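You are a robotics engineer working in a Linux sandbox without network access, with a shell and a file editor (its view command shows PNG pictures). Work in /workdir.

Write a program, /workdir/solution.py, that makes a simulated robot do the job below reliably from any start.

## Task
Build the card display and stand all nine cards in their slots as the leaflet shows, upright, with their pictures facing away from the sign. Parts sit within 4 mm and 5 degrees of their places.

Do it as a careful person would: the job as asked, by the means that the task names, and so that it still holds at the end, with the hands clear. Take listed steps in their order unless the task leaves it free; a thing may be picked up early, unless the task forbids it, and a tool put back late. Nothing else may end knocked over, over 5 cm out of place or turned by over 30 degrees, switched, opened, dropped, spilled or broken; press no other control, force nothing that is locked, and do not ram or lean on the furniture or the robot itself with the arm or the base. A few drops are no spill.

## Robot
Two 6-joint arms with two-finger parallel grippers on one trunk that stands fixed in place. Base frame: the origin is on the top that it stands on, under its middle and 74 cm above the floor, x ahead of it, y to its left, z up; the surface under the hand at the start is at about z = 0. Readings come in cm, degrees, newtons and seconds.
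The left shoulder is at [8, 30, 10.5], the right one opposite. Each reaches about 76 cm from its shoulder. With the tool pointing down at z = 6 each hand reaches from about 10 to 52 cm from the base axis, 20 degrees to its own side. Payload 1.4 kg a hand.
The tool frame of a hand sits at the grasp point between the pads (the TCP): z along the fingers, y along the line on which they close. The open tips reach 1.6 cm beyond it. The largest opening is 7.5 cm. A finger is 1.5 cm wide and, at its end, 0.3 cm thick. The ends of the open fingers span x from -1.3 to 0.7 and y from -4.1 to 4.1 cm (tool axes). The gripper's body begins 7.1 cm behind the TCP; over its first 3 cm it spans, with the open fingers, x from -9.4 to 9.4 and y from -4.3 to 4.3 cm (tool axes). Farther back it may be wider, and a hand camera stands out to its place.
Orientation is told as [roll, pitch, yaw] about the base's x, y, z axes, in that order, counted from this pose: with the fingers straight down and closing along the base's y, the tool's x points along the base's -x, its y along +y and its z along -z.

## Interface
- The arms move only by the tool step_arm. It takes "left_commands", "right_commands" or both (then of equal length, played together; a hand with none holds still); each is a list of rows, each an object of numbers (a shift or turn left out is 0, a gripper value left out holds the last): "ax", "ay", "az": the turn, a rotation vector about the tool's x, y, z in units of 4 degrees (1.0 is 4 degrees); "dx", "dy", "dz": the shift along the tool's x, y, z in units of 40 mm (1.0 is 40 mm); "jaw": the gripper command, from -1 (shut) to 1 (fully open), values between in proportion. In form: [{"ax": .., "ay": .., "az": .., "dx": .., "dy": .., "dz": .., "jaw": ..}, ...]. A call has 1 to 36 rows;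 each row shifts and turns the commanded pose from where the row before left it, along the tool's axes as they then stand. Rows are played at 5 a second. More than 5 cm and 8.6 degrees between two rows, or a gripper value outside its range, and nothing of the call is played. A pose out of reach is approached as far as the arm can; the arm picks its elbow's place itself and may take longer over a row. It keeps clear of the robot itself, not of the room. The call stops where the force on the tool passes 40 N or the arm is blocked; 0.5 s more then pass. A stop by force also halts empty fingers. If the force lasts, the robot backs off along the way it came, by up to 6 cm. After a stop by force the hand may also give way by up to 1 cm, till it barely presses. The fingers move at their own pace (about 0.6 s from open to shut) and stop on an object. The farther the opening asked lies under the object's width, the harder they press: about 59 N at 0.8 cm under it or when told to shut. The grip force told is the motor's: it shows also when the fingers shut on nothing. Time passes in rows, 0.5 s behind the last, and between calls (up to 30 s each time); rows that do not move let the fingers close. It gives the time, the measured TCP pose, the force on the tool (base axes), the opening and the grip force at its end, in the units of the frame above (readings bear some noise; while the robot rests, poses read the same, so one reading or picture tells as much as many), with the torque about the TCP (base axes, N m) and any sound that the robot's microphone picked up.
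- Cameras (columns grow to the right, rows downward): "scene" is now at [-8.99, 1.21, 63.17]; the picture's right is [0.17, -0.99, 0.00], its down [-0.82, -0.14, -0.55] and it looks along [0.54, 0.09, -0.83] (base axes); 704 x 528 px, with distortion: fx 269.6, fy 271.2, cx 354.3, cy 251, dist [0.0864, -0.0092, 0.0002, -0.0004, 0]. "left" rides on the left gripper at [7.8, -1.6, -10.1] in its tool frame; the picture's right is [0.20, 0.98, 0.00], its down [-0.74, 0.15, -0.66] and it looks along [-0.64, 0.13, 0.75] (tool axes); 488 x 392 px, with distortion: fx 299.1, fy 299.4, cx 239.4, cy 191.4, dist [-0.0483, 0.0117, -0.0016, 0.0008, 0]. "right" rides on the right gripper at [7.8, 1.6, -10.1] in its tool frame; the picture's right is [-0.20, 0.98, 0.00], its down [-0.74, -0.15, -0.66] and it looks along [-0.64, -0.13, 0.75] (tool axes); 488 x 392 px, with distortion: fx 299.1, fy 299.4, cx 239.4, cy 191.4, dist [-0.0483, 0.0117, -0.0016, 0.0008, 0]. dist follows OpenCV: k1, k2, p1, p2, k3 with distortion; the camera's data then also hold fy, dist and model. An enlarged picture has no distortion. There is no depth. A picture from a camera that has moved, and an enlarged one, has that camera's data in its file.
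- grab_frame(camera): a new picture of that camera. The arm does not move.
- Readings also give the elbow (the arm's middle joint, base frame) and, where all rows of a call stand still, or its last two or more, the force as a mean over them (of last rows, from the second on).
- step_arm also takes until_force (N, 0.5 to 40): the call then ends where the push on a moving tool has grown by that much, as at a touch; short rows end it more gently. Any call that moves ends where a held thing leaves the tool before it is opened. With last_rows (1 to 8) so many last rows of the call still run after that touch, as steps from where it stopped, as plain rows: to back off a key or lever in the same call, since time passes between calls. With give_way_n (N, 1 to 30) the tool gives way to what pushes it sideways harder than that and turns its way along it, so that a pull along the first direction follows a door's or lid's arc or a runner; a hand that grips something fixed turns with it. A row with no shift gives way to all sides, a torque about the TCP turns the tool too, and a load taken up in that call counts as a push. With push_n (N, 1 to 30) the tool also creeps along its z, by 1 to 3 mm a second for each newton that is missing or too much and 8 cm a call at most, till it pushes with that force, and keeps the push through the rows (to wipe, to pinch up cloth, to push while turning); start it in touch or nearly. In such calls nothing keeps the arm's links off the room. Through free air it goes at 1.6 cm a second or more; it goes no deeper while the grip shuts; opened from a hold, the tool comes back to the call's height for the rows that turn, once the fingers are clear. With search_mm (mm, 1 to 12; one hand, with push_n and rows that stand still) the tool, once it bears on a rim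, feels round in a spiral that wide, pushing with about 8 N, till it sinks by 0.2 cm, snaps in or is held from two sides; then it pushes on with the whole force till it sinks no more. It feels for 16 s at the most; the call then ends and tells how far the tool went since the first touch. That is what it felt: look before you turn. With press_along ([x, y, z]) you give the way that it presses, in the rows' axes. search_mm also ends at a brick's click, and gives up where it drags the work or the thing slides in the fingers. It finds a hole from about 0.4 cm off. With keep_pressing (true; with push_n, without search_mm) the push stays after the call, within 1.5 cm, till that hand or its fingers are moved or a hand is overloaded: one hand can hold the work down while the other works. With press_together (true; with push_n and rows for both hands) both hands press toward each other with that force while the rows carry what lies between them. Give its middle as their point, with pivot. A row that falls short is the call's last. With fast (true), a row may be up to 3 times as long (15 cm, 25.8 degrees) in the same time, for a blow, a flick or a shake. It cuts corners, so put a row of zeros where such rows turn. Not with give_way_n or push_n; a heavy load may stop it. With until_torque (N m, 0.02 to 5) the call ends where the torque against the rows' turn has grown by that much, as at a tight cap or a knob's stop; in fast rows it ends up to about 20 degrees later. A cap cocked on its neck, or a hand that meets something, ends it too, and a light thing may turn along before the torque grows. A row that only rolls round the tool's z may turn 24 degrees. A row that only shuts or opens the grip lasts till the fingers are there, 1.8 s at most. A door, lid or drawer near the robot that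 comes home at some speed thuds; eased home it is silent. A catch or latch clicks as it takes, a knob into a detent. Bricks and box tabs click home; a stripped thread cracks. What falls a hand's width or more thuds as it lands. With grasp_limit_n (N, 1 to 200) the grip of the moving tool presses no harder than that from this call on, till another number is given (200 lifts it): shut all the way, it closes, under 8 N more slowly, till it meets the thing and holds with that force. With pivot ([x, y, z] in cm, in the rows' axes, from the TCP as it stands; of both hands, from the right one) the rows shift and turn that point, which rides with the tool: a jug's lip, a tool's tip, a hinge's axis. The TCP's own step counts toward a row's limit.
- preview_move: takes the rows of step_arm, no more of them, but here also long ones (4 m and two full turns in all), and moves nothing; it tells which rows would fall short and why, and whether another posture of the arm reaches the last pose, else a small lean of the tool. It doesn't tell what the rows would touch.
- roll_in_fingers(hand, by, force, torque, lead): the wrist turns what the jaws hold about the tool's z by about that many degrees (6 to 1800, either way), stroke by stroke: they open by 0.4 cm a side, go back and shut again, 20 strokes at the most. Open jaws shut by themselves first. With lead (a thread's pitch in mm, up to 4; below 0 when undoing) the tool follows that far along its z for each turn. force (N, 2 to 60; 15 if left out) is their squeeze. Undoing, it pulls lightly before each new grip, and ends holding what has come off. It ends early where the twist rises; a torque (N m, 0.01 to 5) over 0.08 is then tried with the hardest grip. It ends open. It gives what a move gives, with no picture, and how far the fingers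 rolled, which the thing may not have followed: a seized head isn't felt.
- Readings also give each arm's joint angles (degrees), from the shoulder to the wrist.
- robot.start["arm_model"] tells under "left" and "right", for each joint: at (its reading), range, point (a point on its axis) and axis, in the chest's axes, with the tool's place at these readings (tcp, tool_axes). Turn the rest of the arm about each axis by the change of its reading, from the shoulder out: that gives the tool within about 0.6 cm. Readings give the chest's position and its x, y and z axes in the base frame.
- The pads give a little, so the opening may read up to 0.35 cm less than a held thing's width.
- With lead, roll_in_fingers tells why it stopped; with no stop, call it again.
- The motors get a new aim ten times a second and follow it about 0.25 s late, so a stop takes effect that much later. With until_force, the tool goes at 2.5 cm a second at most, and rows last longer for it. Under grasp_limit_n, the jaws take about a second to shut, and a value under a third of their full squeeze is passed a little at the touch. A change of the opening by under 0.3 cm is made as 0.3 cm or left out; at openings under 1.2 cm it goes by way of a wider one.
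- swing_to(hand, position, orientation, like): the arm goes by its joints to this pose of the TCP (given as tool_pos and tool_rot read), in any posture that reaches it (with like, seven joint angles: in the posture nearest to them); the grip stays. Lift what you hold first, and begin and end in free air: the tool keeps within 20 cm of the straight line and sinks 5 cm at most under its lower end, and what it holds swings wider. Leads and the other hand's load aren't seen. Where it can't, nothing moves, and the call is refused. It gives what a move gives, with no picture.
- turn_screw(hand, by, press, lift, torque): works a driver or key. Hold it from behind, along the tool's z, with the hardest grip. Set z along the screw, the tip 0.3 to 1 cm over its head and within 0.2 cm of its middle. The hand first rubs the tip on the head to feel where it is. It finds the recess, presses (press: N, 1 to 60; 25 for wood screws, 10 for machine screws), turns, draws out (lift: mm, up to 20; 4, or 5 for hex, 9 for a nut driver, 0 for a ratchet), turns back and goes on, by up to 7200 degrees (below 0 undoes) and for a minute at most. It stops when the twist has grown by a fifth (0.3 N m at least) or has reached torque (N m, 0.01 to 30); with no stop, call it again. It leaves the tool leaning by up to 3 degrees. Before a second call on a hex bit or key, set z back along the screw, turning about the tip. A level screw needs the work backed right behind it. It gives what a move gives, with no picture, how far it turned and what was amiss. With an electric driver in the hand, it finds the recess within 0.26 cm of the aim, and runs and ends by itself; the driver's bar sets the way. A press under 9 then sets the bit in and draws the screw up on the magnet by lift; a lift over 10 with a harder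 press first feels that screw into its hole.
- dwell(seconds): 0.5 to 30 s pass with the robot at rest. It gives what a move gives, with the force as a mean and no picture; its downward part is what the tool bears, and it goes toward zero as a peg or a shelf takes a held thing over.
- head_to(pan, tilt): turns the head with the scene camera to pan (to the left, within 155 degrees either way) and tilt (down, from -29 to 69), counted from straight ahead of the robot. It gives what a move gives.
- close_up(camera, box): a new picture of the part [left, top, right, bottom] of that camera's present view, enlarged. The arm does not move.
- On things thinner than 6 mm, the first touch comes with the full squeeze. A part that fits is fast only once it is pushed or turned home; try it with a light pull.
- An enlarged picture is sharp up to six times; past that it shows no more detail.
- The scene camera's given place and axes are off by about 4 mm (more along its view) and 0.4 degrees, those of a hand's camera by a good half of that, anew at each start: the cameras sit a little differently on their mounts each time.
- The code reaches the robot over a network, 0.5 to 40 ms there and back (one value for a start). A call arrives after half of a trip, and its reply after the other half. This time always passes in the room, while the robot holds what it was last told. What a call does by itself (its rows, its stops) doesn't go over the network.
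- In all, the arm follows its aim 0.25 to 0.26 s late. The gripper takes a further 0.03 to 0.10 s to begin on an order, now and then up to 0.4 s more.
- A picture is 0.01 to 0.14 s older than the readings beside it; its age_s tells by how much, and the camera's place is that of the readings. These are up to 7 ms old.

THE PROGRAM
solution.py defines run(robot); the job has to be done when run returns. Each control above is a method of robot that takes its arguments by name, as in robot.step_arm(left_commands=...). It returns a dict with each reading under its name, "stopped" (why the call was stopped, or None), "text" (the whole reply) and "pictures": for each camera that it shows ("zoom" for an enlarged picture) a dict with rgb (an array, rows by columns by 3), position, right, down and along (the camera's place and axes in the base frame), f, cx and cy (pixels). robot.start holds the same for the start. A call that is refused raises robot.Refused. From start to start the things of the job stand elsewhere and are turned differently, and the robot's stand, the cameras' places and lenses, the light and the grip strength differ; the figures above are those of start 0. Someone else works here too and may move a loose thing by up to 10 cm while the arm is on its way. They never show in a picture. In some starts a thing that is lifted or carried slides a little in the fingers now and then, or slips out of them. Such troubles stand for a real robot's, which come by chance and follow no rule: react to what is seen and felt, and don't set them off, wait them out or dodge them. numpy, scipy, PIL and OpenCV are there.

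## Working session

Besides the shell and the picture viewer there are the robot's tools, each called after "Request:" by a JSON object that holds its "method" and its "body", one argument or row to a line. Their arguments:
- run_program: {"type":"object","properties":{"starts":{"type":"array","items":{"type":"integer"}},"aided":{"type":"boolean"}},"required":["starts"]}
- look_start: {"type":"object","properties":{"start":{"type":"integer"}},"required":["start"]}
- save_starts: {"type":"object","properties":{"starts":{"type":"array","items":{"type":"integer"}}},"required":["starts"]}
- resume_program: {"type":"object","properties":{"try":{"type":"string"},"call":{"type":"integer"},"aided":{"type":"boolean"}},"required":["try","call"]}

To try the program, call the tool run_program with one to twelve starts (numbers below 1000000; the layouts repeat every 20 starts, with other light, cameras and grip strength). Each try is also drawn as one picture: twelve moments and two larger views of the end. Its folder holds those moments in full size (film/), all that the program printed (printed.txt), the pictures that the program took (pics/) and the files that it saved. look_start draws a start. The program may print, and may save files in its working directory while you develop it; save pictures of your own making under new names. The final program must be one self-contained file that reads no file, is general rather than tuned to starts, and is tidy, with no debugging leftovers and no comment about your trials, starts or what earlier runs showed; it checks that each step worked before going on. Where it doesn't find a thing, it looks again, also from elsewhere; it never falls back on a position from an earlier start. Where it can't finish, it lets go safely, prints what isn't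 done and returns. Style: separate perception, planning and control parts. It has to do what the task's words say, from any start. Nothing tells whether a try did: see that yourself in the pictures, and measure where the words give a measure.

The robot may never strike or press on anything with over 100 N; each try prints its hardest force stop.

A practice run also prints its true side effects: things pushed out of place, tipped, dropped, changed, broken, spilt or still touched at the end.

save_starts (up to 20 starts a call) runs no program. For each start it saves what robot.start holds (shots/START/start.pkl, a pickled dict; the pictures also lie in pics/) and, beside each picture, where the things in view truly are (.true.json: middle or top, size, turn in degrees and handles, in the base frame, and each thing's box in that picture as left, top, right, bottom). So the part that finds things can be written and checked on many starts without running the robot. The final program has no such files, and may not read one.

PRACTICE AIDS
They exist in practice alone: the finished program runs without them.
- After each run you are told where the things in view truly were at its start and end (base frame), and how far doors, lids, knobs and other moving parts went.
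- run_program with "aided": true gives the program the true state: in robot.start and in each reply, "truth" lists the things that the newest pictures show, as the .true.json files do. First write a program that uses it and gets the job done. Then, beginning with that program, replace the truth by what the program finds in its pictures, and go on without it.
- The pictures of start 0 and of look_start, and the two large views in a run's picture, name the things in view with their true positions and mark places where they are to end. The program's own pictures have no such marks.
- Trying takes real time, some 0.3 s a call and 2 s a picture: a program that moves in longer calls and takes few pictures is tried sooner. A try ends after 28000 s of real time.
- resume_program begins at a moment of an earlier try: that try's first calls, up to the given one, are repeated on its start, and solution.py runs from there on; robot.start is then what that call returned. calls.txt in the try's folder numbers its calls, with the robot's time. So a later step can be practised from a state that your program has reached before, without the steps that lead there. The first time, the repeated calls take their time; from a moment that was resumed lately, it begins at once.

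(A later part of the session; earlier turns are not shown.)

```bash
cd /workdir; sed -n 1,400p src/40_perception.py
```

```text
# ======================================================================================
# Perception
# ======================================================================================

def spread(tilt, yaw, across, up):
    """Standard deviations of a pose: degrees about x and y, and z; cm along x and y, and z."""
    return np.array([tilt * DEG, tilt * DEG, yaw * DEG, across, across, up])


class Frame:
    """A pose relative to a parent, with six unknowns in the filter."""

    def __init__(self, world, name, parent, local, shape=None):
        self.name, self.parent, self.local, self.shape = name, parent, local, shape
        self.known = True
        self.depth = 0.0        # how deep a part stands in what holds it
        self.width = 0.0        # how thick it is where it was last gripped
        self.unknowns = slice(6 * len(world.frames), 6 * len(world.frames) + 6)
        world.frames.append(self)

    def pose(self):
        return self.parent.pose() @ self.local if self.parent else self.local

    def twists(self):
        """The world twist that each unknown gives to this frame."""
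        return adjoint(self.pose())

    def nudge(self, change):
        self.local = self.local @ pose(change[3:], change[:3])

    def lineage(self):
        return [self] + (self.parent.lineage() if self.parent else [])


class Joints(Frame):
    """Six errors of an arm's joint readings. Several of these add up in one arm."""

    def __init__(self, world, name, parent, arm):
        super().__init__(world, name, parent, np.zeros(6))
        self.arm = arm

    def pose(self):
        return self.arm.true_tool(self.arm.joints)

    def twists(self):
        _, points, axes = self.arm.chain.links(self.arm.joints)
        return adjoint(self.arm.stand()) @ np.vstack([axes.T, np.cross(points, axes).T]) * DEG

    def nudge(self, change):
        self.local = self.local + change


class ArmModel:
    """Where an arm truly is, given its readings.

    These err by an angle in each joint and by a shift, such that they are about right at the start.
    The mount's position holds that shift, and its turn how far the arm leans on its foot.
    """

    def __init__(self, world, start, hand):
        self.world, self.hand, self.chain = world, hand, Chain(start, hand)
        self.read, self.opening = read_pose(start[hand + "_tool_pos"], start[hand + "_tool_rot"]), OPEN
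        self.given_camera = inverse(self.read) @ camera_pose(start["pictures"][hand])
        self.lens, self.balance = Lens(start["pictures"][hand]), np.ones(3)
        self.links = link_balls(np.sign(self.given_camera[1, 3]))
        self.mount = world.add(hand + " mount", None, pose(self.chain.foot), spread(0.6, 0.01, 3.0, 2.0))
        self.zeros = Joints(world, hand + " zeros", self.mount, self)
        self.tool = Joints(world, hand + " play", self.zeros, self)
        world.doubt(self.zeros, np.array([0.3, 0.5, 0.5, 3.5, 2.0, 3.0]))
        world.narrow(adjoint(inverse(self.read))[3:] @ world.twists(self.tool) / 0.2)
        world.doubt(self.tool, JOINT_PLAY)
        self.camera = world.add(hand + " camera", self.tool, self.given_camera, spread(0.2, 0.2, 0.17, 0.3))

    def posture(self, read):
        """The true joint angles at which the tool's pose reads so."""
        return self.chain.solve(shifted(read, self.mount.local[:3, 3] - self.chain.foot)) + self.zeros.local + self.tool.local

    def reading(self, joints):
        return shifted(self.chain.tool(joints - self.zeros.local - self.tool.local), self.chain.foot - self.mount.local[:3, 3])

    @property
    def joints(self):
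        return self.posture(self.read)

    def stand(self):
        result = self.mount.local.copy()
        result[:3, 3] = self.chain.foot - result[:3, :3] @ self.chain.foot
        return result

    def true_tool(self, joints):
        return self.stand() @ self.chain.tool(joints)

    def solve(self, tool):
        return self.chain.solve(inverse(self.stand()) @ tool)

    def slack(self, joints):
        """Degrees left to the nearest limit. The joints have limits, and so have their readings."""
        both = np.stack([joints, self.chain.solve(self.reading(joints))])
        low, high = np.array([TRUE_LOW, self.chain.low]), np.array([TRUE_HIGH, self.chain.high])
        both = np.moveaxis(both, 0, -2)
        left = np.minimum(both - low, high - both)
        bends = both[..., 2] * DEG - self.chain.forearm_rise
        left[..., 2] = np.minimum(left[..., 2], 65 * (np.cos(LEAST_BENDS) - np.cos(bends)))
        return left.min((-2, -1))

    def held(self):
        return next((frame for frame in self.world.frames if frame.shape and frame.parent is self.tool), None)

    def load(self):
        """Points on what the arm carries, in its tool's frame."""
        part = self.held()
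        return transform(part.local, part.shape.skin) if part else None

    def moved_to(self, read):
        """The part of the error that changes with posture is forgotten as the arm moves on."""
        way = np.abs(self.posture(read) - self.joints).max()
        self.read = read
        if way > 0.15:
            keep = 0.97 * np.exp(-way / 30)
            self.tool.local = self.tool.local * keep
            self.world.fade(self.tool, keep, JOINT_PLAY)

    def balls(self, joints, opening):
        """Balls (x, y, z, radius) in the world that cover the arm; the fingers' come last."""
        frames = self.chain.links(joints)[0]
        parts = self.links + [finger_balls(opening)]
        centres = np.concatenate([transform(self.stand() @ frame, part[:, :3])
                                  for frame, part in zip(frames + frames[-1:], parts)], -2)
        return centres, np.concatenate(parts)[:, 3]

    def finger_planes(self):
        """The fingers and the plate behind them as convex solids in the tool frame."""
        solids = []
        for side in (-1, 1):
            corners = [(x, side * (self.opening / 2 + out), z) for z, *edges in FINGER_OUTLINE[::5]
                       for x in edges for out in (0, finger_thickness(z))]
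            solids.append(np.unique(ConvexHull(corners).equations.round(6), axis=0))
        plate = [(x, y, z) for x in (-9.6, 1.5) for y in (-7, 7) for z in (-10, -6.4)]
        return solids + [np.unique(ConvexHull(plate).equations.round(6), axis=0)]


# The arms turn only over the table in front, keep their elbows about over their feet, and are never quite stretched.
LEAST_BENDS = np.array([12.7, 9.0]) * DEG      # of the elbow, truly and as read; near there slack is a matter of reach
TRUE_LOW, TRUE_HIGH = np.array([-40, -32, 26.5, -89.5, 1, -119]), np.array([105, 118, 175, 89.5, 179, 119])
JOINT_PLAY = np.array([0.06, 0.08, 0.1, 0.12, 0.12, 0.15])
MOST_FRAMES = 32


class World:
    """All frames, and one covariance over their unknowns."""

    def __init__(self, start):
        self.frames = []
        self.covariance = np.zeros((6 * MOST_FRAMES, 6 * MOST_FRAMES))
        self.arms = {hand: ArmModel(self, start, hand) for hand in ("left", "right")}

    def add(self, name, parent, local, deviations, shape=None):
        frame = Frame(self, name, parent, local, shape)
        self.doubt(frame, deviations)
        return frame

    def things(self):
        return [frame for frame in self.frames if frame.shape and all(member.known for member in frame.lineage())]

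    def tools(self):
        return [arm.tool for arm in self.arms.values()]

    def roots(self):
        """The things that stand on the table or are held."""
        return [thing for thing in self.things() if not (thing.parent and thing.parent.shape)]

    def family(self, root):
        return [frame for frame in self.frames if frame.shape and frame.known | (frame is root) and root in frame.lineage()]

    def doubt(self, frame, deviations):
        """Forget what was learnt about a frame."""
        self.fade(frame, 0.0, deviations)

    def fade(self, frame, keep, deviations):
        self.covariance[frame.unknowns] *= keep
        self.covariance[:, frame.unknowns] *= keep
        self.loosen(frame, deviations * np.sqrt(1 - keep * keep))

    def loosen(self, frame, deviations, about=np.eye(4)):
        """Allow for a motion that was not seen, along and about the axes of a pose within the frame."""
        modes = adjoint(about) * deviations
        self.covariance[frame.unknowns, frame.unknowns] += modes @ modes.T

    def narrow(self, rows):
        """Take it as known that these errors are about zero, to within one."""
        cross = self.covariance @ rows.T
        self.covariance -= cross @ np.linalg.solve(np.eye(len(rows)) + rows @ cross, cross.T)

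    def attach(self, frame, parent, local, deviations):
        frame.parent, frame.local = parent, local
        self.doubt(frame, deviations)

    def detach(self, frame):
        """From now on a frame no longer moves with its parent."""
        change = np.eye(len(self.covariance))
        change[frame.unknowns] = adjoint(inverse(frame.pose())) @ self.twists(frame)
        frame.parent, frame.local, self.covariance = None, frame.pose(), change @ self.covariance @ change.T

    def relabel(self, frame, turn):
        """Give a symmetric thing's frame another of its equal poses."""
        frame.local, change = frame.local @ turn, adjoint(inverse(turn))
        self.covariance[frame.unknowns] = change @ self.covariance[frame.unknowns]
        self.covariance[:, frame.unknowns] = self.covariance[:, frame.unknowns] @ change.T

    def twists(self, frame):
        result = np.zeros((6, len(self.covariance)))
        for member in frame.lineage():
            result[:, member.unknowns] = member.twists()
        return result

    def errors(self, frame, reference, where, tolerances):
        """Rows that turn the unknowns into a frame's error relative to another, at a pose and in tolerances."""
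        return adjoint(inverse(where)) @ (self.twists(frame) - self.twists(reference)) / tolerances[:, None]

    def doubt_of(self, errors):
        """The standard deviation of these errors in the worst direction."""
        return np.sqrt(np.linalg.eigvalsh(errors @ self.covariance @ errors.T)[-1])

    def shaky(self, thing):
        """Whether it is so open how a thing leans in what holds it that it is best fitted by itself."""
        first = thing.unknowns.start
        return thing not in self.roots() and self.covariance[first, first] > (1.5 * DEG) ** 2

    def snapshot(self):
        return [frame.local for frame in self.frames], self.covariance.copy()

    def restore(self, snapshot, change=None):
        for frame, local in zip(self.frames, snapshot[0]):
            frame.local = local
            if change is not None:
                frame.nudge(change[frame.unknowns])
        self.covariance = snapshot[1].copy()

    def boxes(self, things):
        """The things' boxes, as world poses and half sizes."""
        return (np.concatenate([thing.pose() @ thing.shape.boxes for thing in things] + [np.zeros((0, 4, 4))]),
                np.concatenate([thing.shape.halves for thing in things] + [np.zeros((0, 3))]))


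def camera_pose(picture):
    result = from_axes(*(np.array(picture[key], float) for key in ("right", "down", "along", "position")))
    return pose(result[:3, 3], turn_of(result))


class Lens:
    def __init__(self, picture):
        self.focal = np.array([picture["f"], picture.get("fy", picture["f"])])
        self.centre = np.array([picture["cx"], picture["cy"]])
        self.distortion = np.array(picture.get("dist", np.zeros(5)))
        self.size = np.array(picture["rgb"].shape[1::-1])

    def project(self, points):
        """Pixels of points in the camera's frame; far outside for those behind it."""
        depth = points[..., 2:]
        flat = np.where(depth > 1, points[..., :2] / np.maximum(depth, 1), 9.0)
        k1, k2, p1, p2, _ = self.distortion
        x, y = flat[..., 0], flat[..., 1]
        r2 = np.minimum(x * x + y * y, 2.0)
        gain = 1 + r2 * (k1 + r2 * k2)
        bent = np.stack([x * gain + 2 * p1 * x * y + p2 * (r2 + 2 * x * x),
                         y * gain + 2 * p2 * x * y + p1 * (r2 + 2 * y * y)], -1)
        return self.centre + self.focal * bent

    def inside(self, pixels, border=3):
        return np.all((pixels > border) & (pixels < self.size - 1 - border), -1)


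def chroma(rgb):
    """Colour apart from brightness."""
    rgb = np.asarray(rgb, np.float32) + 8
    total = rgb.sum(-1)
    return np.stack([(rgb[..., 0] - rgb[..., 1]) / total, (rgb[..., 1] - rgb[..., 2]) / total], -1)


def likeness(rgb, paints):
    """From 0 to 1: how much these colours look like the paints with these numbers."""
    wanted = np.array(list(COLOURS.values()), np.float32)[paints]
    reference = chroma(wanted)
    tolerance = 0.035 + 0.22 * np.linalg.norm(reference, axis=-1)
    off = np.linalg.norm(chroma(rgb) - reference, axis=-1) / tolerance
    brighter = np.log((rgb.sum(-1) + 24) / (wanted.sum(-1) + 24))
    return np.exp(-0.5 * (off ** 2 + (np.maximum(np.abs(brighter + 0.1) - 0.5, 0) / 0.25) ** 2))


SHARPEST, MOST_ZOOM = 0.033, 6.0       # the shapes are not exact enough for fewer cm to a pixel


class Sight(Lens):
    """What a hand camera would show of these points, enlarged as far as they allow."""

    def __init__(self, arm, points=None):
        lens, self.camera, self.box = arm.lens, arm.camera, None
        self.focal, self.centre, self.distortion, self.size = lens.focal, lens.centre, lens.distortion, lens.size
        if points is None:
            return
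        seen = transform(inverse(arm.camera.pose()), points)
        pixels = np.clip(lens.project(seen), 0, lens.size - 1)
        zoom = min((lens.size / (np.ptp(pixels, axis=0) * 1.15 + 16)).min(), MOST_ZOOM,
                   seen[:, 2].mean() / lens.focal[0] / SHARPEST)
        if zoom > 1.2:
            half = lens.size / zoom / 2
            middle = np.clip((pixels.min(0) + pixels.max(0)) / 2, half, lens.size - half)
            self.box = [int(edge) for edge in np.r_[middle - half, middle + half]]
            self.focal, self.centre = lens.focal * zoom, (lens.centre - self.box[:2]) * zoom


class View(Lens):
    """One picture of a hand camera."""

    def __init__(self, world, arm, picture):
        super().__init__(picture)
        self.camera = arm.camera
        self.rgb = cv2.GaussianBlur(picture["rgb"].astype(np.float32), (0, 0), 0.7) * np.float32(arm.balance)
        pixels = np.stack(np.meshgrid(*(np.arange(4, size + 8, 8) for size in self.size), indexing="ij"), -1)
        rays = np.c_[(pixels.reshape(-1, 2) - self.centre) / self.focal, np.ones(pixels.size // 2)]
        self.rays, self.cells = rays, pixels.shape[:2]
        self.blocked = hidden_by_arms(world, self.camera, transform(self.camera.pose(), 40 * rays)).reshape(self.cells)

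    def covered_by(self, world, things):
        camera, (poses, halves) = self.camera.pose(), world.boxes(things)
        far = transform(camera, 200 * self.rays)
        return hidden_by_boxes(camera[:3, 3], far, poses, halves + 0.3).any(1).reshape(self.cells)

    def shows(self, pixels, covered=False):
        cells = (np.clip(pixels, 0, self.size - 1) / 8).astype(int)
        return self.inside(pixels) & ~(self.blocked | covered)[cells[..., 0], cells[..., 1]]

    def colours(self, pixels):
        if not pixels.size:
            return np.zeros(pixels.shape[:-1] + (3,), np.float32)
        pixels = np.clip(pixels, -9, 2000).astype(np.float32)
        return cv2.remap(self.rgb, pixels[..., 0], pixels[..., 1], cv2.INTER_LINEAR, borderMode=cv2.BORDER_REPLICATE)


def hidden_by_boxes(eye, points, poses, halves):
    """For each point and box: does the box lie between the eye and the point?"""
    to_box = inverse(poses)
    origin, way = transform(to_box, eye[None]), (points - eye) @ np.swapaxes(to_box[:, :3, :3], 1, 2)
    way = np.where(np.abs(way) < 1e-9, 1e-9, way)
    a, b = (-halves[:, None] - origin) / way, (halves[:, None] - origin) / way
    near, far = np.minimum(a, b).max(-1), np.maximum(a, b).min(-1)
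    return ((near < far) & (near < 1) & (far > 0)).T


def hidden_by_planes(eye, points, planes, margin):
    height, rate = planes[:, :3] @ eye + planes[:, 3] - margin, (points - eye) @ planes[:, :3].T
    crossing = -height / np.where(np.abs(rate) < 1e-9, 1e-9, rate)
    near, far = np.where(rate < 0, crossing, 0).max(1), np.where(rate >= 0, crossing, 1).min(1)
    return near < np.minimum(far, 1)


def hidden_by_balls(eye, points, centres, radii):
    way = points - eye
    length = np.linalg.norm(way, axis=1, keepdims=True)
    along = np.clip(way / length @ (centres - eye).T, 0, length)
    across = np.sum((centres - eye) ** 2, 1) - 2 * along * (way / length @ (centres - eye).T) + along ** 2
    return (across < radii ** 2).any(1)


def hidden_by_arms(world, camera, points):
    eye, hidden = camera.pose()[:3, 3], np.zeros(len(points), bool)
    for arm in world.arms.values():
        to_tool = inverse(arm.tool.pose())
        for planes in arm.finger_planes()[:3 if camera is arm.camera else 2]:
            hidden |= hidden_by_planes(transform(to_tool, eye[None])[0], transform(to_tool, points), planes, 0.2)
        centres, radii = arm.balls(arm.joints, arm.opening)
        count = 6 + 8 + 4 if camera is arm.camera else sum(map(len, arm.links))
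        hidden |= hidden_by_balls(eye, points, centres[:count], radii[:count] + 0.2)
    return hidden


def outline_edges(shape, eye):
    """The edges of a shape, and the outlines of its round pieces as seen from the eye."""
    edges = [shape.edges]
    for x, y, bottom, top, radius, top_radius in shape.tubes:
        towards = (eye - (x, y, 0)) * (1, 1, 0)
        share = min(radius / np.linalg.norm(towards), 0.9)
        for side in (-1, 1):
            out = share * unit(towards) + side * np.sqrt(1 - share ** 2) * np.cross(Z, unit(towards))
            a, b = (x, y, bottom) + radius * out, (x, y, top) + top_radius * out
            edges.append(np.r_[a, b, unit(out + 0.05 * unit(towards)), unit(out - 0.05 * unit(towards)),
                               PAINTS.index(shape.paint), -1, 1][None])
    return np.vstack(edges)


PIXEL_ERROR, SHAPE_ERROR = 0.35, 0.03


class Samples:
    """Points on the edges that a view should show, each with a direction across its edge.

    That direction points into the part along an outline, and to the brighter face along a
    crease or the rim of a hole (signed). Pixels, rates and weights are filled in by place().
    """
```

```bash
cd /workdir; sed -n 401,720p src/40_perception.py; cat dev/lg.sh dev/x_a.py dev/x_common.py
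```

```text
    def __init__(self, world, view, things, spacing):
        self.view, self.things = view, things
        camera = view.camera.pose()
        rows = [self.on_thing(thing, camera, spacing) for thing in things]
        self.owner = np.repeat(np.arange(len(things)), [len(row) for row in rows])
        self.rows = np.vstack(rows)
        self.place(world)
        keep = view.inside(self.pixels) & ~hidden_by_arms(world, view.camera, self.points)
        blockers = world.things()
        poses, halves = world.boxes(blockers)
        box_owner = np.repeat(np.arange(len(blockers)), [len(b.shape.boxes) for b in blockers])
        owner = np.array([blockers.index(thing) for thing in things])[self.owner[keep]]
        own = owner[:, None] == box_owner
        nearer = self.points[keep] + 0.3 * unit(camera[:3, 3] - self.points[keep])
        keep[keep] = ~((hidden_by_boxes(camera[:3, 3], self.lifted[keep], poses, halves) & own)
                       | (hidden_by_boxes(camera[:3, 3], nearer, poses, halves + 0.06) & ~own)).any(1)
        self.rows, self.owner = self.rows[keep], self.owner[keep]
        self.paint, self.signed, self.weight = self.rows[:, 12].astype(int), self.rows[:, 13] > 0, self.rows[:, 14]
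        self.place(world)

    def on_thing(self, thing, camera, spacing):
        to_camera = inverse(camera) @ thing.pose()
        eye = inverse(to_camera)[:3, 3]
        edges = outline_edges(thing.shape, eye)
        edges = edges[edges[:, 14] > 0]
        depth = np.maximum(transform(to_camera, (edges[:, :3] + edges[:, 3:6]) / 2)[:, 2], 6)
        sight = unit(eye - (edges[:, :3] + edges[:, 3:6]) / 2)
        pixels = np.linalg.norm(np.cross(edges[:, 3:6] - edges[:, :3], sight), axis=1) * self.view.focal[0] / depth
        counts = np.where(pixels > 3, np.ceil(pixels / np.maximum(spacing, np.sqrt(pixels) / 2)), 0).astype(int)
        share = np.concatenate([(np.arange(count) + 0.5) / count for count in counts] + [[]])
        edges, numbers = np.repeat(edges, counts, 0), np.repeat(np.arange(len(edges)), counts)
        a, b, face, other, paint, hole, weight = np.split(edges, [3, 6, 9, 12, 13, 14], 1)
        points = a + share[:, None] * (b - a)
        sight = unit(eye - points)
        facing, other_facing = (np.sum(sight * f, 1, keepdims=True) for f in (face, other))
        crease = (np.minimum(facing, other_facing) > 0.05) & (hole == 0)
        up = thing.pose()[2, :3]
        brighter = (face - other) @ up[:, None]
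        signed = (crease & (np.abs(brighter) > 0.6)) | (hole == 1)
        shaded = np.where((brighter > 0) | (hole > 0), other, face)
        inward = np.where(crease | (hole > 0), -shaded, -unit(face + other))
        weight = weight * np.where(crease & ~signed, 0.3, 1.0)
        seen = np.where(hole > 0, facing > 0.15, np.maximum(facing, other_facing) > 0)[:, 0]
        lift = np.where(hole > 0, 0.02 * face, np.where(hole < 0, 0.14, 0.02) * (face + other))
        return np.c_[points, unit(b - a), inward, lift, paint, signed, weight, numbers][seen]

    def place(self, world):
        """Where the samples fall in the picture, and how the unknowns shift them across their edges."""
        poses = np.array([thing.pose() for thing in self.things])[self.owner]
        self.points, along, inward, lift = (np.einsum("nij,nj->ni", poses[:, :3, :3], self.rows[:, k:k + 3])
                                            for k in (0, 3, 6, 9))
        self.points += poses[:, :3, 3]
        self.lifted = self.points + lift
        to_camera = inverse(self.view.camera.pose())
        self.pixels = self.view.project(transform(to_camera, self.points))
        slopes = np.stack([self.view.project(transform(to_camera, self.points + 0.01 * axis)) - self.pixels
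                           for axis in (X, Y, Z)], -1) / 0.01
        self.along = unit(np.einsum("nij,nj->ni", slopes, along))
        across = self.along[:, ::-1] * (1, -1)
        self.across = across * np.where(np.einsum("ni,nij,nj->n", across, slopes, inward) < 0, -1, 1)[:, None]
        gradient = np.einsum("ni,nij->nj", self.across, slopes)
        strides = np.maximum(1, SHARPEST * np.linalg.norm(gradient, axis=1, keepdims=True))     # close by, pixels are too fine
        self.across, gradient = self.across * strides, gradient / strides
        self.per_twist = np.c_[np.cross(self.points, gradient), gradient]

    def trust(self):
        """The inverse of each sample's variance. Samples on one edge share that edge's error."""
        _, edge, counts = np.unique(1000 * self.owner + self.rows[:, 15], return_inverse=True, return_counts=True)
        shared = counts[edge] / 2 * SHAPE_ERROR ** 2 * np.sum(self.per_twist[:, 3:] ** 2, 1)
        return self.weight / (PIXEL_ERROR ** 2 * max(1.0, self.weight.sum() / 70) + shared)

    def rates(self, world):
        camera = world.twists(self.view.camera)
        result = np.zeros((len(self.rows), camera.shape[1]))
        for number, thing in enumerate(self.things):
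            result[self.owner == number] = self.per_twist[self.owner == number] @ (world.twists(thing) - camera)
        return result

    def profiles(self, reach, step):
        """Offsets across the edges, the contrast there, and how much it looks like the edge sought."""
        extra = round(2 / step)
        offsets = np.arange(-round(reach / step) - extra, round(reach / step) + extra + 1) * step
        track = self.pixels[:, None] + offsets[:, None] * self.across[:, None]
        colours = sum(self.view.colours(track + k * self.along[:, None]) for k in (-1.2, 0, 1.2)) / 3
        half = extra // 2
        inner, outer = colours[:, extra + half:-extra + half], colours[:, extra - half:-extra - half]
        change = inner - outer
        contrast = np.where(self.signed[:, None], change.mean(-1), np.sqrt((change ** 2).mean(-1)))
        level = np.sqrt((inner + outer).mean(-1) / 2 + 20)
        match = likeness(colours[:, 2 * extra:], self.paint[:, None])
        strength = np.tanh(np.maximum(contrast, 0) / (1.3 * level)) * (0.3 + 0.7 * match)
        return offsets[extra:-extra], contrast, strength * self.view.inside(track[:, extra:-extra], 1)

    def candidates(self, reach):
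        """For each sample the edges nearby, to a fraction of a pixel, and their strengths."""
        offsets, contrast, strength = self.profiles(reach, 0.5)
        before, here, after = contrast[:, :-2], contrast[:, 1:-1], contrast[:, 2:]
        peak = (here > before) & (here >= after)
        fraction = 0.5 * (before - after) / np.minimum(before - 2 * here + after, -1e-6)
        return offsets[1:-1] + 0.5 * np.where(peak, fraction, 0), np.where(peak, strength[:, 1:-1], 0)


def search_modes(samples, rates, state, reach, random):
    """Try many states, in ever closer rounds, for the one that lays the samples on edges."""
    offsets, _, strength = samples.profiles(reach, 1.0)
    chosen = random.permutation(len(rates))[:260]
    rates, strength, weight = rates[chosen], strength[chosen], samples.weight[chosen]
    rows, best = np.arange(len(chosen)), np.zeros((1, rates.shape[1]))
    for width, blur in ((0.45, 0.16), (0.25, 0.1), (0.12, 0.06), (0.06, 0.03), (0.03, 0.0), (0.015, 0.0)):
        blur = max(1.0, blur * reach)
        cone = -0.5 * np.abs(np.arange(-int(2 * blur), int(2 * blur) + 1)) / blur
        field = np.maximum(ndimage.grey_dilation(strength, structure=0.7 * cone[None]), 0) - 0.5 * strength.mean()
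        scatter = np.linalg.inv(np.eye(rates.shape[1]) / 2 + rates.T @ rates / len(rates) / (width * reach) ** 2)
        tries = np.repeat(best, 2400 // len(best), 0)
        steps = random.standard_normal(tries.shape) * random.uniform(0.15, 0.8, (len(tries), 1))
        tries = np.vstack([best, tries + steps @ np.linalg.cholesky(scatter).T])
        columns = np.clip(np.rint(tries @ rates.T - offsets[0]), 0, len(offsets) - 1).astype(int)
        score = field[rows, columns] @ weight / weight.sum() - 0.004 * np.sum((tries + state) ** 2, 1)
        best = tries[np.argsort(-score)[:12]]
    return best[0]


EDGE_BIAS = 0.3        # light and blur make things look this many pixels fatter or thinner


def refine_modes(samples, rates, state, tolerances):
    """Robust least squares on the nearest edges. Gives the step and the information gained."""
    offsets, strength = samples.candidates(2 + 2 * tolerances[0])
    rows, step = np.arange(len(rates)), np.zeros(rates.shape[1])
    trust = samples.trust()
    for tolerance in np.repeat(tolerances, 2):
        misses = offsets - (rates @ step)[:, None]
        merit = strength / (1 + (misses / tolerance) ** 2) ** 2
        nearest = merit.argmax(1)
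        weight = trust * merit[rows, nearest]
        apart = rates - weight @ rates / (weight.sum() + 1 / EDGE_BIAS ** 2)
        information = apart.T @ (rates * weight[:, None])
        step += np.linalg.solve(information + np.eye(len(step)),
                                apart.T @ (weight * misses[rows, nearest]) - state - step)
    return step, information


class Fit:
    """How well each thing's edges were found in a view."""

    def __init__(self, samples, surprise):
        offsets, strength = samples.candidates(2.0)
        found = np.minimum((strength * (np.abs(offsets) < 1.0)).max(1, initial=0) / 0.5, 1)
        sure = samples.weight * (samples.weight > 0.4)
        self.total, self.overall = sure.sum(), (sure * found).sum() / max(sure.sum(), 1e-6)
        self.good = self.total >= 12 and self.overall > 0.55 and surprise < 6
        self.matches = {}
        for number, thing in enumerate(samples.things):
            weights = sure * ((samples.owner == number) | (thing.parent not in samples.things))
            if weights.sum() >= 12:
                self.matches[thing] = self.good * (weights @ found) / weights.sum()


def fit_view(world, view, things, seed=0):
    """Correct the world by the edges of these things in a view; leave it alone if they aren't found."""
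    random, before = np.random.default_rng(seed), world.snapshot()
    samples = Samples(world, view, things, 5.0)
    if len(samples.rows) < 12:
        return Fit(samples, 0.0)
    values, vectors = np.linalg.eigh(world.covariance)
    root = vectors * np.sqrt(np.maximum(values, 0))
    _, sizes, modes = np.linalg.svd(samples.rates(world) @ root / np.sqrt(len(samples.rows)), full_matrices=False)
    modes = root @ modes[:max(1, np.sum(sizes > 0.01))].T
    state, reach = np.zeros(modes.shape[1]), min(3.5 * np.linalg.norm(sizes), 45.0)
    while reach > 2.5:
        state += search_modes(samples, samples.rates(world) @ modes, state, reach + 2, random)
        world.restore(before, modes @ state)
        samples, reach = Samples(world, view, things, 5.0), reach / 3 if reach > 14 else 0
        if len(samples.rows) < 12:
            world.restore(before)
            return Fit(samples, 0.0)
    for tolerances in ((2.5, 1.6), (1.2, 0.8)):
        step, information = refine_modes(samples, samples.rates(world) @ modes, state, tolerances)
        state += step
        world.restore(before, modes @ state)
        samples.place(world)
    fit = Fit(samples, np.sqrt(max(state @ state - len(state), 0)))
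    if fit.good:
        world.covariance -= modes @ (np.eye(len(state)) - np.linalg.inv(np.eye(len(state)) + information)) @ modes.T
    else:
        world.restore(before)
    return fit



SEARCH_X, SEARCH_Y = np.arange(-10.0, 105.0), np.arange(-80.0, 60.0)


def colour_search(world, view, root, things, count):
    """Where on the table the colours in a view suggest these things, kept as they are about their root."""
    to_camera, to_root = inverse(view.camera.pose()), inverse(root.pose())
    spots = np.vstack([np.c_[transform(to_root @ thing.pose(), thing.shape.spots[:, :3]), thing.shape.spots[:, 3:]]
                       for thing in things])
    spots[:, 2] = np.round(spots[:, 2])
    cells = np.stack(np.meshgrid(SEARCH_X, SEARCH_Y, indexing="ij"), -1).reshape(-1, 2)
    others = [thing for thing in world.things() if thing not in things]
    covered = {paint: view.covered_by(world, [thing for thing in others
                                              if likeness(np.array(COLOURS[thing.shape.paint]), int(paint)) > 0.03])
               for paint in np.unique(spots[:, 3])}
    maps = {}
    for height, paint in np.unique(spots[:, 2:4], axis=0):
        pixels = view.project(transform(to_camera, np.c_[cells, np.full(len(cells), height)]))
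        shown = view.shows(pixels, covered[paint])
        match = np.zeros(len(cells), np.float32)
        match[shown] = likeness(view.colours(pixels[None, shown])[0], int(paint)) - 0.3
        match = cv2.dilate(match.reshape(len(SEARCH_X), -1), np.ones((2, 2))) if height > 5 else match
        maps[height, paint] = np.pad(match.reshape(len(SEARCH_X), -1), 40)
    yaws = np.arange(0, 360, 5) * DEG
    scores = np.zeros((len(yaws), len(SEARCH_X), len(SEARCH_Y)), np.float32)
    for score, yaw in zip(scores, yaws):
        steps = np.rint(transform(pose(turn=yaw * Z), spots[:, :3])[:, :2]).astype(int) + 40
        for (i, j), (height, paint, weight) in zip(steps, spots[:, 2:]):
            score += weight * maps[height, paint][i:i + len(SEARCH_X), j:j + len(SEARCH_Y)]
    scores = ndimage.gaussian_filter(scores, 0.6, mode="wrap") / (0.7 * np.maximum(spots[:, 4], 0).sum())
    peaks = np.argwhere((scores == ndimage.maximum_filter(scores, (7, 5, 5), mode="wrap")) & (scores > 0.12))
    peaks = peaks[np.argsort(-scores[tuple(peaks.T)])[:count]]
    return [(pose((SEARCH_X[i], SEARCH_Y[j], root.pose()[2, 3]), yaws[k] * Z), scores[k, i, j]) for k, i, j in peaks]


CELL, DIRECTIONS = 0.3, 12        # of the maps in which outlines are sought
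NEARBY, LONGEST = 60, 50          # in cells: how far a thing is sought from a point, and how far it reaches from its middle


def edge_maps(world, view, thing, centre, height):
    """A view laid out flat at this height round a point: for each direction, how strong the edges across it are."""
    offsets = np.arange(-NEARBY - LONGEST, NEARBY + LONGEST + 1) * CELL
    points = np.stack(np.broadcast_arrays(centre[0] + offsets[:, None], centre[1] + offsets, height), -1)
    pixels = view.project(transform(inverse(view.camera.pose()), points))
    flat = np.sqrt(view.colours(pixels) + 10)
    slopes = np.stack(np.gradient(flat, axis=(0, 1)), -1)
    angles = np.arange(DIRECTIONS) * np.pi / DIRECTIONS
    across = np.linalg.norm(slopes @ np.array([np.cos(angles), np.sin(angles)]), axis=2)
    strength = np.tanh(np.maximum(across - 1.5 * np.roll(across, DIRECTIONS // 2, -1), 0) / 1.2)
    strength = ndimage.maximum_filter(strength, (2, 2, 1))
    strength = ndimage.gaussian_filter(strength, (0.7, 0.7, 0)) - ndimage.uniform_filter(strength, (9, 9, 1))
    others = [other for other in world.things() if other is not thing and other.shape.weight]
    shown = ndimage.binary_erosion(view.shows(pixels, view.covered_by(world, others)), iterations=2)
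    return np.moveaxis(strength * shown[..., None], -1, 0).astype(np.float32)


def outline_search(world, view, thing, rests, centre, count):
    """Where near a point the edges in a view suggest a loose part, lying in one of these ways but turned any way."""
    maps, found, size = {}, [], 2 * NEARBY + 1
    yaws = np.arange(0, 360, 3) * DEG
    for rest in rests:
        edges = outline_edges(thing.shape, transform(inverse(rest), 99 * Z[None] + 0.1)[0])
        faces = edges[:, 6:12].reshape(-1, 2, 3) @ rest[2, :3]
        on_top = (faces.max(1) > 0.5) | (edges[:, 13] < 0)
        spots = []
        for a, b in zip(transform(rest, edges[on_top, :3]), transform(rest, edges[on_top, 3:6])):
            if abs(b[2] - a[2]) < 0.4:
                steps = line(a, b, 2 * int(np.linalg.norm(b - a) / 1.5) + 3)[1::2]
                spots += [(*step[:2], np.round(2 * step[2]) / 2, np.arctan2(*(b - a)[1::-1]) + np.pi / 2) for step in steps]
        spots = np.array(spots)
        for height in set(spots[:, 2]) - set(maps):
            maps[height] = edge_maps(world, view, thing, centre, height)
        scores = np.zeros((len(yaws), size, size), np.float32)
        for score, yaw in zip(scores, yaws):
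            cells = np.rint(transform(pose(turn=yaw * Z), spots[:, :3])[:, :2] / CELL).astype(int) + LONGEST
            directions = np.rint((spots[:, 3] + yaw) / np.pi * DIRECTIONS).astype(int) % DIRECTIONS
            for (i, j), height, direction in zip(cells, spots[:, 2], directions):
                score += maps[height][direction, i:i + size, j:j + size]
        for k, i, j in np.argwhere((scores == ndimage.maximum_filter(scores, 7, mode="wrap")) & (scores > 0.6 * scores.max())):
            place = np.r_[centre[:2] + (np.array([i, j]) - NEARBY) * CELL, 0]
            found.append((scores[k, i, j] / len(spots), pose(place, yaws[k] * Z) @ rest))
    return sorted(found, key=lambda each: -each[0])[:count]


def best_fit(world, view, thing, guesses, deviations, least=0.6, about=np.eye(4)):
    """Try a thing at each of these local poses, and keep the one that fits the view best, if any does."""
    before, things = world.snapshot(), world.family(thing)
    best, best_state, best_merit = None, before, 0.0
    for guess in guesses:
        thing.local = guess
        world.loosen(thing, deviations, about)
        fit = fit_view(world, view, things)
        merit = fit.total * (fit.overall - 0.45)
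        if fit.good and fit.total > 30 and fit.overall > least and merit > best_merit:
            best, best_state, best_merit = fit, world.snapshot(), merit
        world.restore(before)
    world.restore(best_state)
    return best


def locate_part(world, view, part, near):
    """Look round a point for a part that has been moved aside. Gives its fit, if it is found."""
    last = part.pose()
    guesses = outline_search(world, view, part, [pose(last[2, 3] * Z)], near, 12)
    guesses = [guess for _, guess in guesses if guess[:3, 0] @ last[:3, 0] > 0.3][:5]
    return refit(world, view, part, guesses, spread(0.3, 2.5, 0.6, 0.2))


def locate(world, view, thing, count=4):
    """Look for a thing that may be anywhere on the table. Gives its fit, if it is found."""
    guesses = colour_search(world, view, thing, world.family(thing), count)
    return refit(world, view, thing, [guess for guess, score in guesses if score > 0.6 * guesses[0][1]],
                 spread(0.7 if thing.name == "leaflet" else 0.03, 3.5, 1.2, 0.03))


def refit(world, view, thing, guesses, deviations):
    """Put a thing at the best of these poses in the world, if a view shows enough of it there."""
    before, parent, known = world.snapshot(), thing.parent, thing.known
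    thing.known = True
    world.attach(thing, None, thing.pose(), np.zeros(6))
    fit = best_fit(world, view, thing, guesses, deviations, 0.72 if thing.shape.weight else 0.6)
    if fit and fit.total > 60:
        return fit
    thing.parent, thing.known = parent, known
    world.restore(before)
    return None
#!/bin/bash
# lg.sh run from-pattern nlines [all]
f=$(ls -d /workdir/runs/$1 /workdir/runs/$1_* 2>/dev/null | tail -1)/log.txt
if [ -z "$4" ]; then grep -v -e '^  \[' -e 'drag' -e doubt -e checkpoint -e '^> ' -e '^ *File' -e '^    ' $f; else grep -v -e drag -e checkpoint -e '^> ' -e '^ *File' -e '^    [^d]' $f; fi | sed 's/array//g; s/np.float64//g; s/  */ /g; s/\[ /[/g; s/\(\.[0-9][0-9]\)[0-9]*/\1/g' | cut -c1-160 | awk "/$2/{p=1} p" | head -$3


def run(robot):
    import traceback
    b=begin(robot,which(robot,'[0-9]*') if robot.start['clock']>0 else None); j=b.job
    try: j.do()
    except Exception: say(traceback.format_exc()); print(traceback.format_exc()[-300:])
    u=j.undone(); say('cpu',time.process_time(),'undone',u); print('undone',len(u),u[:1])
    try:
        for a in b.world.arms.values():
            if not a.held(): b.park(a)
    except Trouble: pass


import pickle, time, os, sys
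np.set_printoptions(precision=2, suppress=True, linewidth=220)
_log=open('log.txt','w',buffering=1) if os.path.basename(os.path.dirname(os.getcwd()))=='runs' else sys.stdout
def say(*a): print(*a,file=_log)
def overlay(world,view,things=None,s=1.5):
    im=cv2.resize(np.clip(view.rgb[:,:,::-1],0,255).astype(np.uint8),None,fx=s,fy=s,interpolation=cv2.INTER_CUBIC)
    things=things or world.things()
    if not things: return im
    sm=Samples(world,view,things,4.0)
    if len(sm.rows)==0: return im
    off,st=sm.candidates(2.0);f=(st*(np.abs(off)<1)).max(1)
    for p,k,w in zip(sm.pixels,f,sm.weight):
        cv2.circle(im,tuple(np.rint(((p+.5)*s-.5)*8).astype(int)),6,(0,255,0) if k>.4 else (0,255,255) if k>.2 else (255,0,255) if w>.4 else (255,160,0),-1,cv2.LINE_AA,3)
    return im
def state_of(b):
    w=b.world
    return dict(frames=[(f.name,w.frames.index(f.parent) if f.parent else None,f.local.copy(),f.known) for f in w.frames],cov=w.covariance.copy(),depths=[f.depth for f in w.frames],widths=[f.width for f in w.frames],places=[w.frames.index(p.part) if p.part else None for p in b.job.places] if hasattr(b,'job') else [],sags={h:(b.driver.sags[a].samples,b.driver.sags[a].weights) for h,a in w.arms.items()},
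                arms={h:(a.read.copy(),a.opening,a.balance.copy(),b.driver.commands[a].copy(),a.given_camera) for h,a in w.arms.items()})
def set_state(b,s):
    w=b.world
    for f,(n,p,l,k) in zip(w.frames,s['frames']): f.name,f.parent,f.local,f.known=n,(None if p is None else w.frames[p]),l,k
    w.covariance=s['cov'].copy()
    for f,d in zip(w.frames,s.get('depths',[])): f.depth=d
    for f,d in zip(w.frames,s.get('widths',[])): f.width=d
    if hasattr(b,'job'):
        for p,k in zip(b.job.places,s.get('places',[])): p.part=None if k is None else w.frames[k]
    for h,v in s.get('sags',{}).items(): g=b.driver.sags[w.arms[h]]; g.samples,g.weights=v
    for h,a in w.arms.items(): a.read,a.opening,a.balance,b.driver.commands[a],a.given_camera=s['arms'][h]
class Counted:
    def __init__(s,robot): s._r,s.n,s.start,s.Refused=robot,0,robot.start,robot.Refused
    def __getattr__(s,name):
        def call(**k):
            r=getattr(s._r,name)(**k); s.n+=1; return r
        return call
_look=Bench.look
def look(self,arm,*a,**k):
    os.makedirs('looks',exist_ok=True)
    pic=self.driver.picture; keep={}
    def picture(*a,**k):
        p=pic(*a,**k); keep['p']=p; keep['s']=state_of(self); return p
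    self.driver.picture=picture
    r=_look(self,arm,*a,**k); self.driver.picture=pic
    n=self.driver.robot.n
    p=dict(keep['p']); p['rgb']=cv2.imencode('.png',p['rgb'])[1]
    s1=state_of(self); s1['cov']=None; keep['s']['cov']=keep['s']['cov'].astype(np.float32)
    pickle.dump((arm.hand,keep['s'],s1,p),open('looks/%03d.pkl'%n,'wb'))
    say('  [%d] look'%n,arm.hand,'z%.1f'%(r[0].focal[0]/arm.lens.focal[0]),' '.join('%s %d/%.2f%s'%(g.name,f.total,f.overall,'' if f.good else 'X') for g,f in r[1].items() if f.total>5))
    return r
Bench.look=look
def checkpoint(b,name):
    b.driver.set_fingers(b.right,None)
    pickle.dump((b.driver.robot.n,state_of(b)),open('cp_%s.pkl'%name,'wb')); say('checkpoint',name,b.driver.robot.n)
def begin(robot,resume=None):
    robot=Counted(robot)
    if resume:
        run,name=resume
        robot.start=pickle.load(open(f'/workdir/runs/{run}/start.pkl','rb'))
    pickle.dump(robot.start,open('start.pkl','wb'))
    b=Bench(robot); b.job=Job(b)
    if resume:
        robot.n,s=pickle.load(open(f'/workdir/runs/{run}/cp_{name}.pkl','rb')); set_state(b,s)
    return b
def report(b):
    say([(g.name,g.local[:2,3],round(yaw_of(g.local)/DEG,1)) for g in b.fixtures])
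    for a in b.world.arms.values(): say(a.hand,a.zeros.local,a.mount.local[:3,3]-a.chain.foot,turn_of(a.mount.local)/DEG,(inverse(a.given_camera)@a.camera.local)[:3,3],np.sqrt(np.diag(b.world.covariance))[a.camera.unknowns][3:])
def off_of(h,part,place):
    o=inverse(aim_for(place,h.bench.base))@part.pose(); return o[:3,3],np.round(turn_of(o)/DEG,1)
def which(robot,pattern):
    """(run, checkpoint) whose saved readings match robot.start."""
    import glob
    q=np.r_[robot.start['right_tool_pos'],robot.start['left_tool_pos']]; best=(1e9,None)
    for f in glob.glob('/workdir/runs/%s/cp_*.pkl'%pattern):
        run=f.split('/')[-2]; s=pickle.load(open(f,'rb'))[1]
        if s['arms']['left'][0].shape!=(4,4): continue
        e=np.abs(q-np.concatenate([s['arms'][h][0][:3,3] for h in ('right','left')])).max()-1e-5*int(run[:3])
        best=min(best,(e,(run,os.path.basename(f)[3:-4])))
    say('resume',best); return best[1]
def _after(cls,name):
    f=getattr(cls,name)
    def g(self,*a,**k):
        say('>',name,'t=%.0f'%time.process_time()); r=f(self,*a,**k); b=self.bench
        if isinstance(b.driver.robot,Counted): checkpoint(b,'%s%d'%(name,b.driver.robot.n+1))
        return r
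    setattr(cls,name,g)
for _c,_n in ((Hands,'take'),(Hands,'hand_over'),(Job,'fill'),(Job,'mend'),(Job,'set_base'),(Job,'get_to_know')): _after(_c,_n)
_play=Driver.play; PLAYS=[]
def play(self,arm,commands,*a,**k):
    q0,c0=arm.joints.copy(),self.commands[arm].copy()
    try: return _play(self,arm,commands,*a,**k)
    finally:
        if isinstance(self.robot,Counted):
            h=arm.held(); f=sys._getframe(1)
            pickle.dump(dict(n=self.robot.n,hand=arm.hand,by=f.f_code.co_name+'<'+f.f_back.f_code.co_name,q0=q0,c0=c0,q=arm.joints.copy(),c=np.array(commands)[-8:],held=h and h.name,sag=self.sags[arm].at(arm.joints),lead=self.lead(arm,arm.joints),force=LAST.get(arm.hand+'_contact_force'),torque=LAST.get(arm.hand+'_torque'),ja=LAST.get(arm.hand+'_joint angles'),text=LAST.get('text')),open('plays.pkl','ab'))
Driver.play=play
_note=Driver.note; LAST={}
def note(self,reply): LAST.update({k:v for k,v in reply.items() if k!='pictures'}); return _note(self,reply)
Driver.note=note
```

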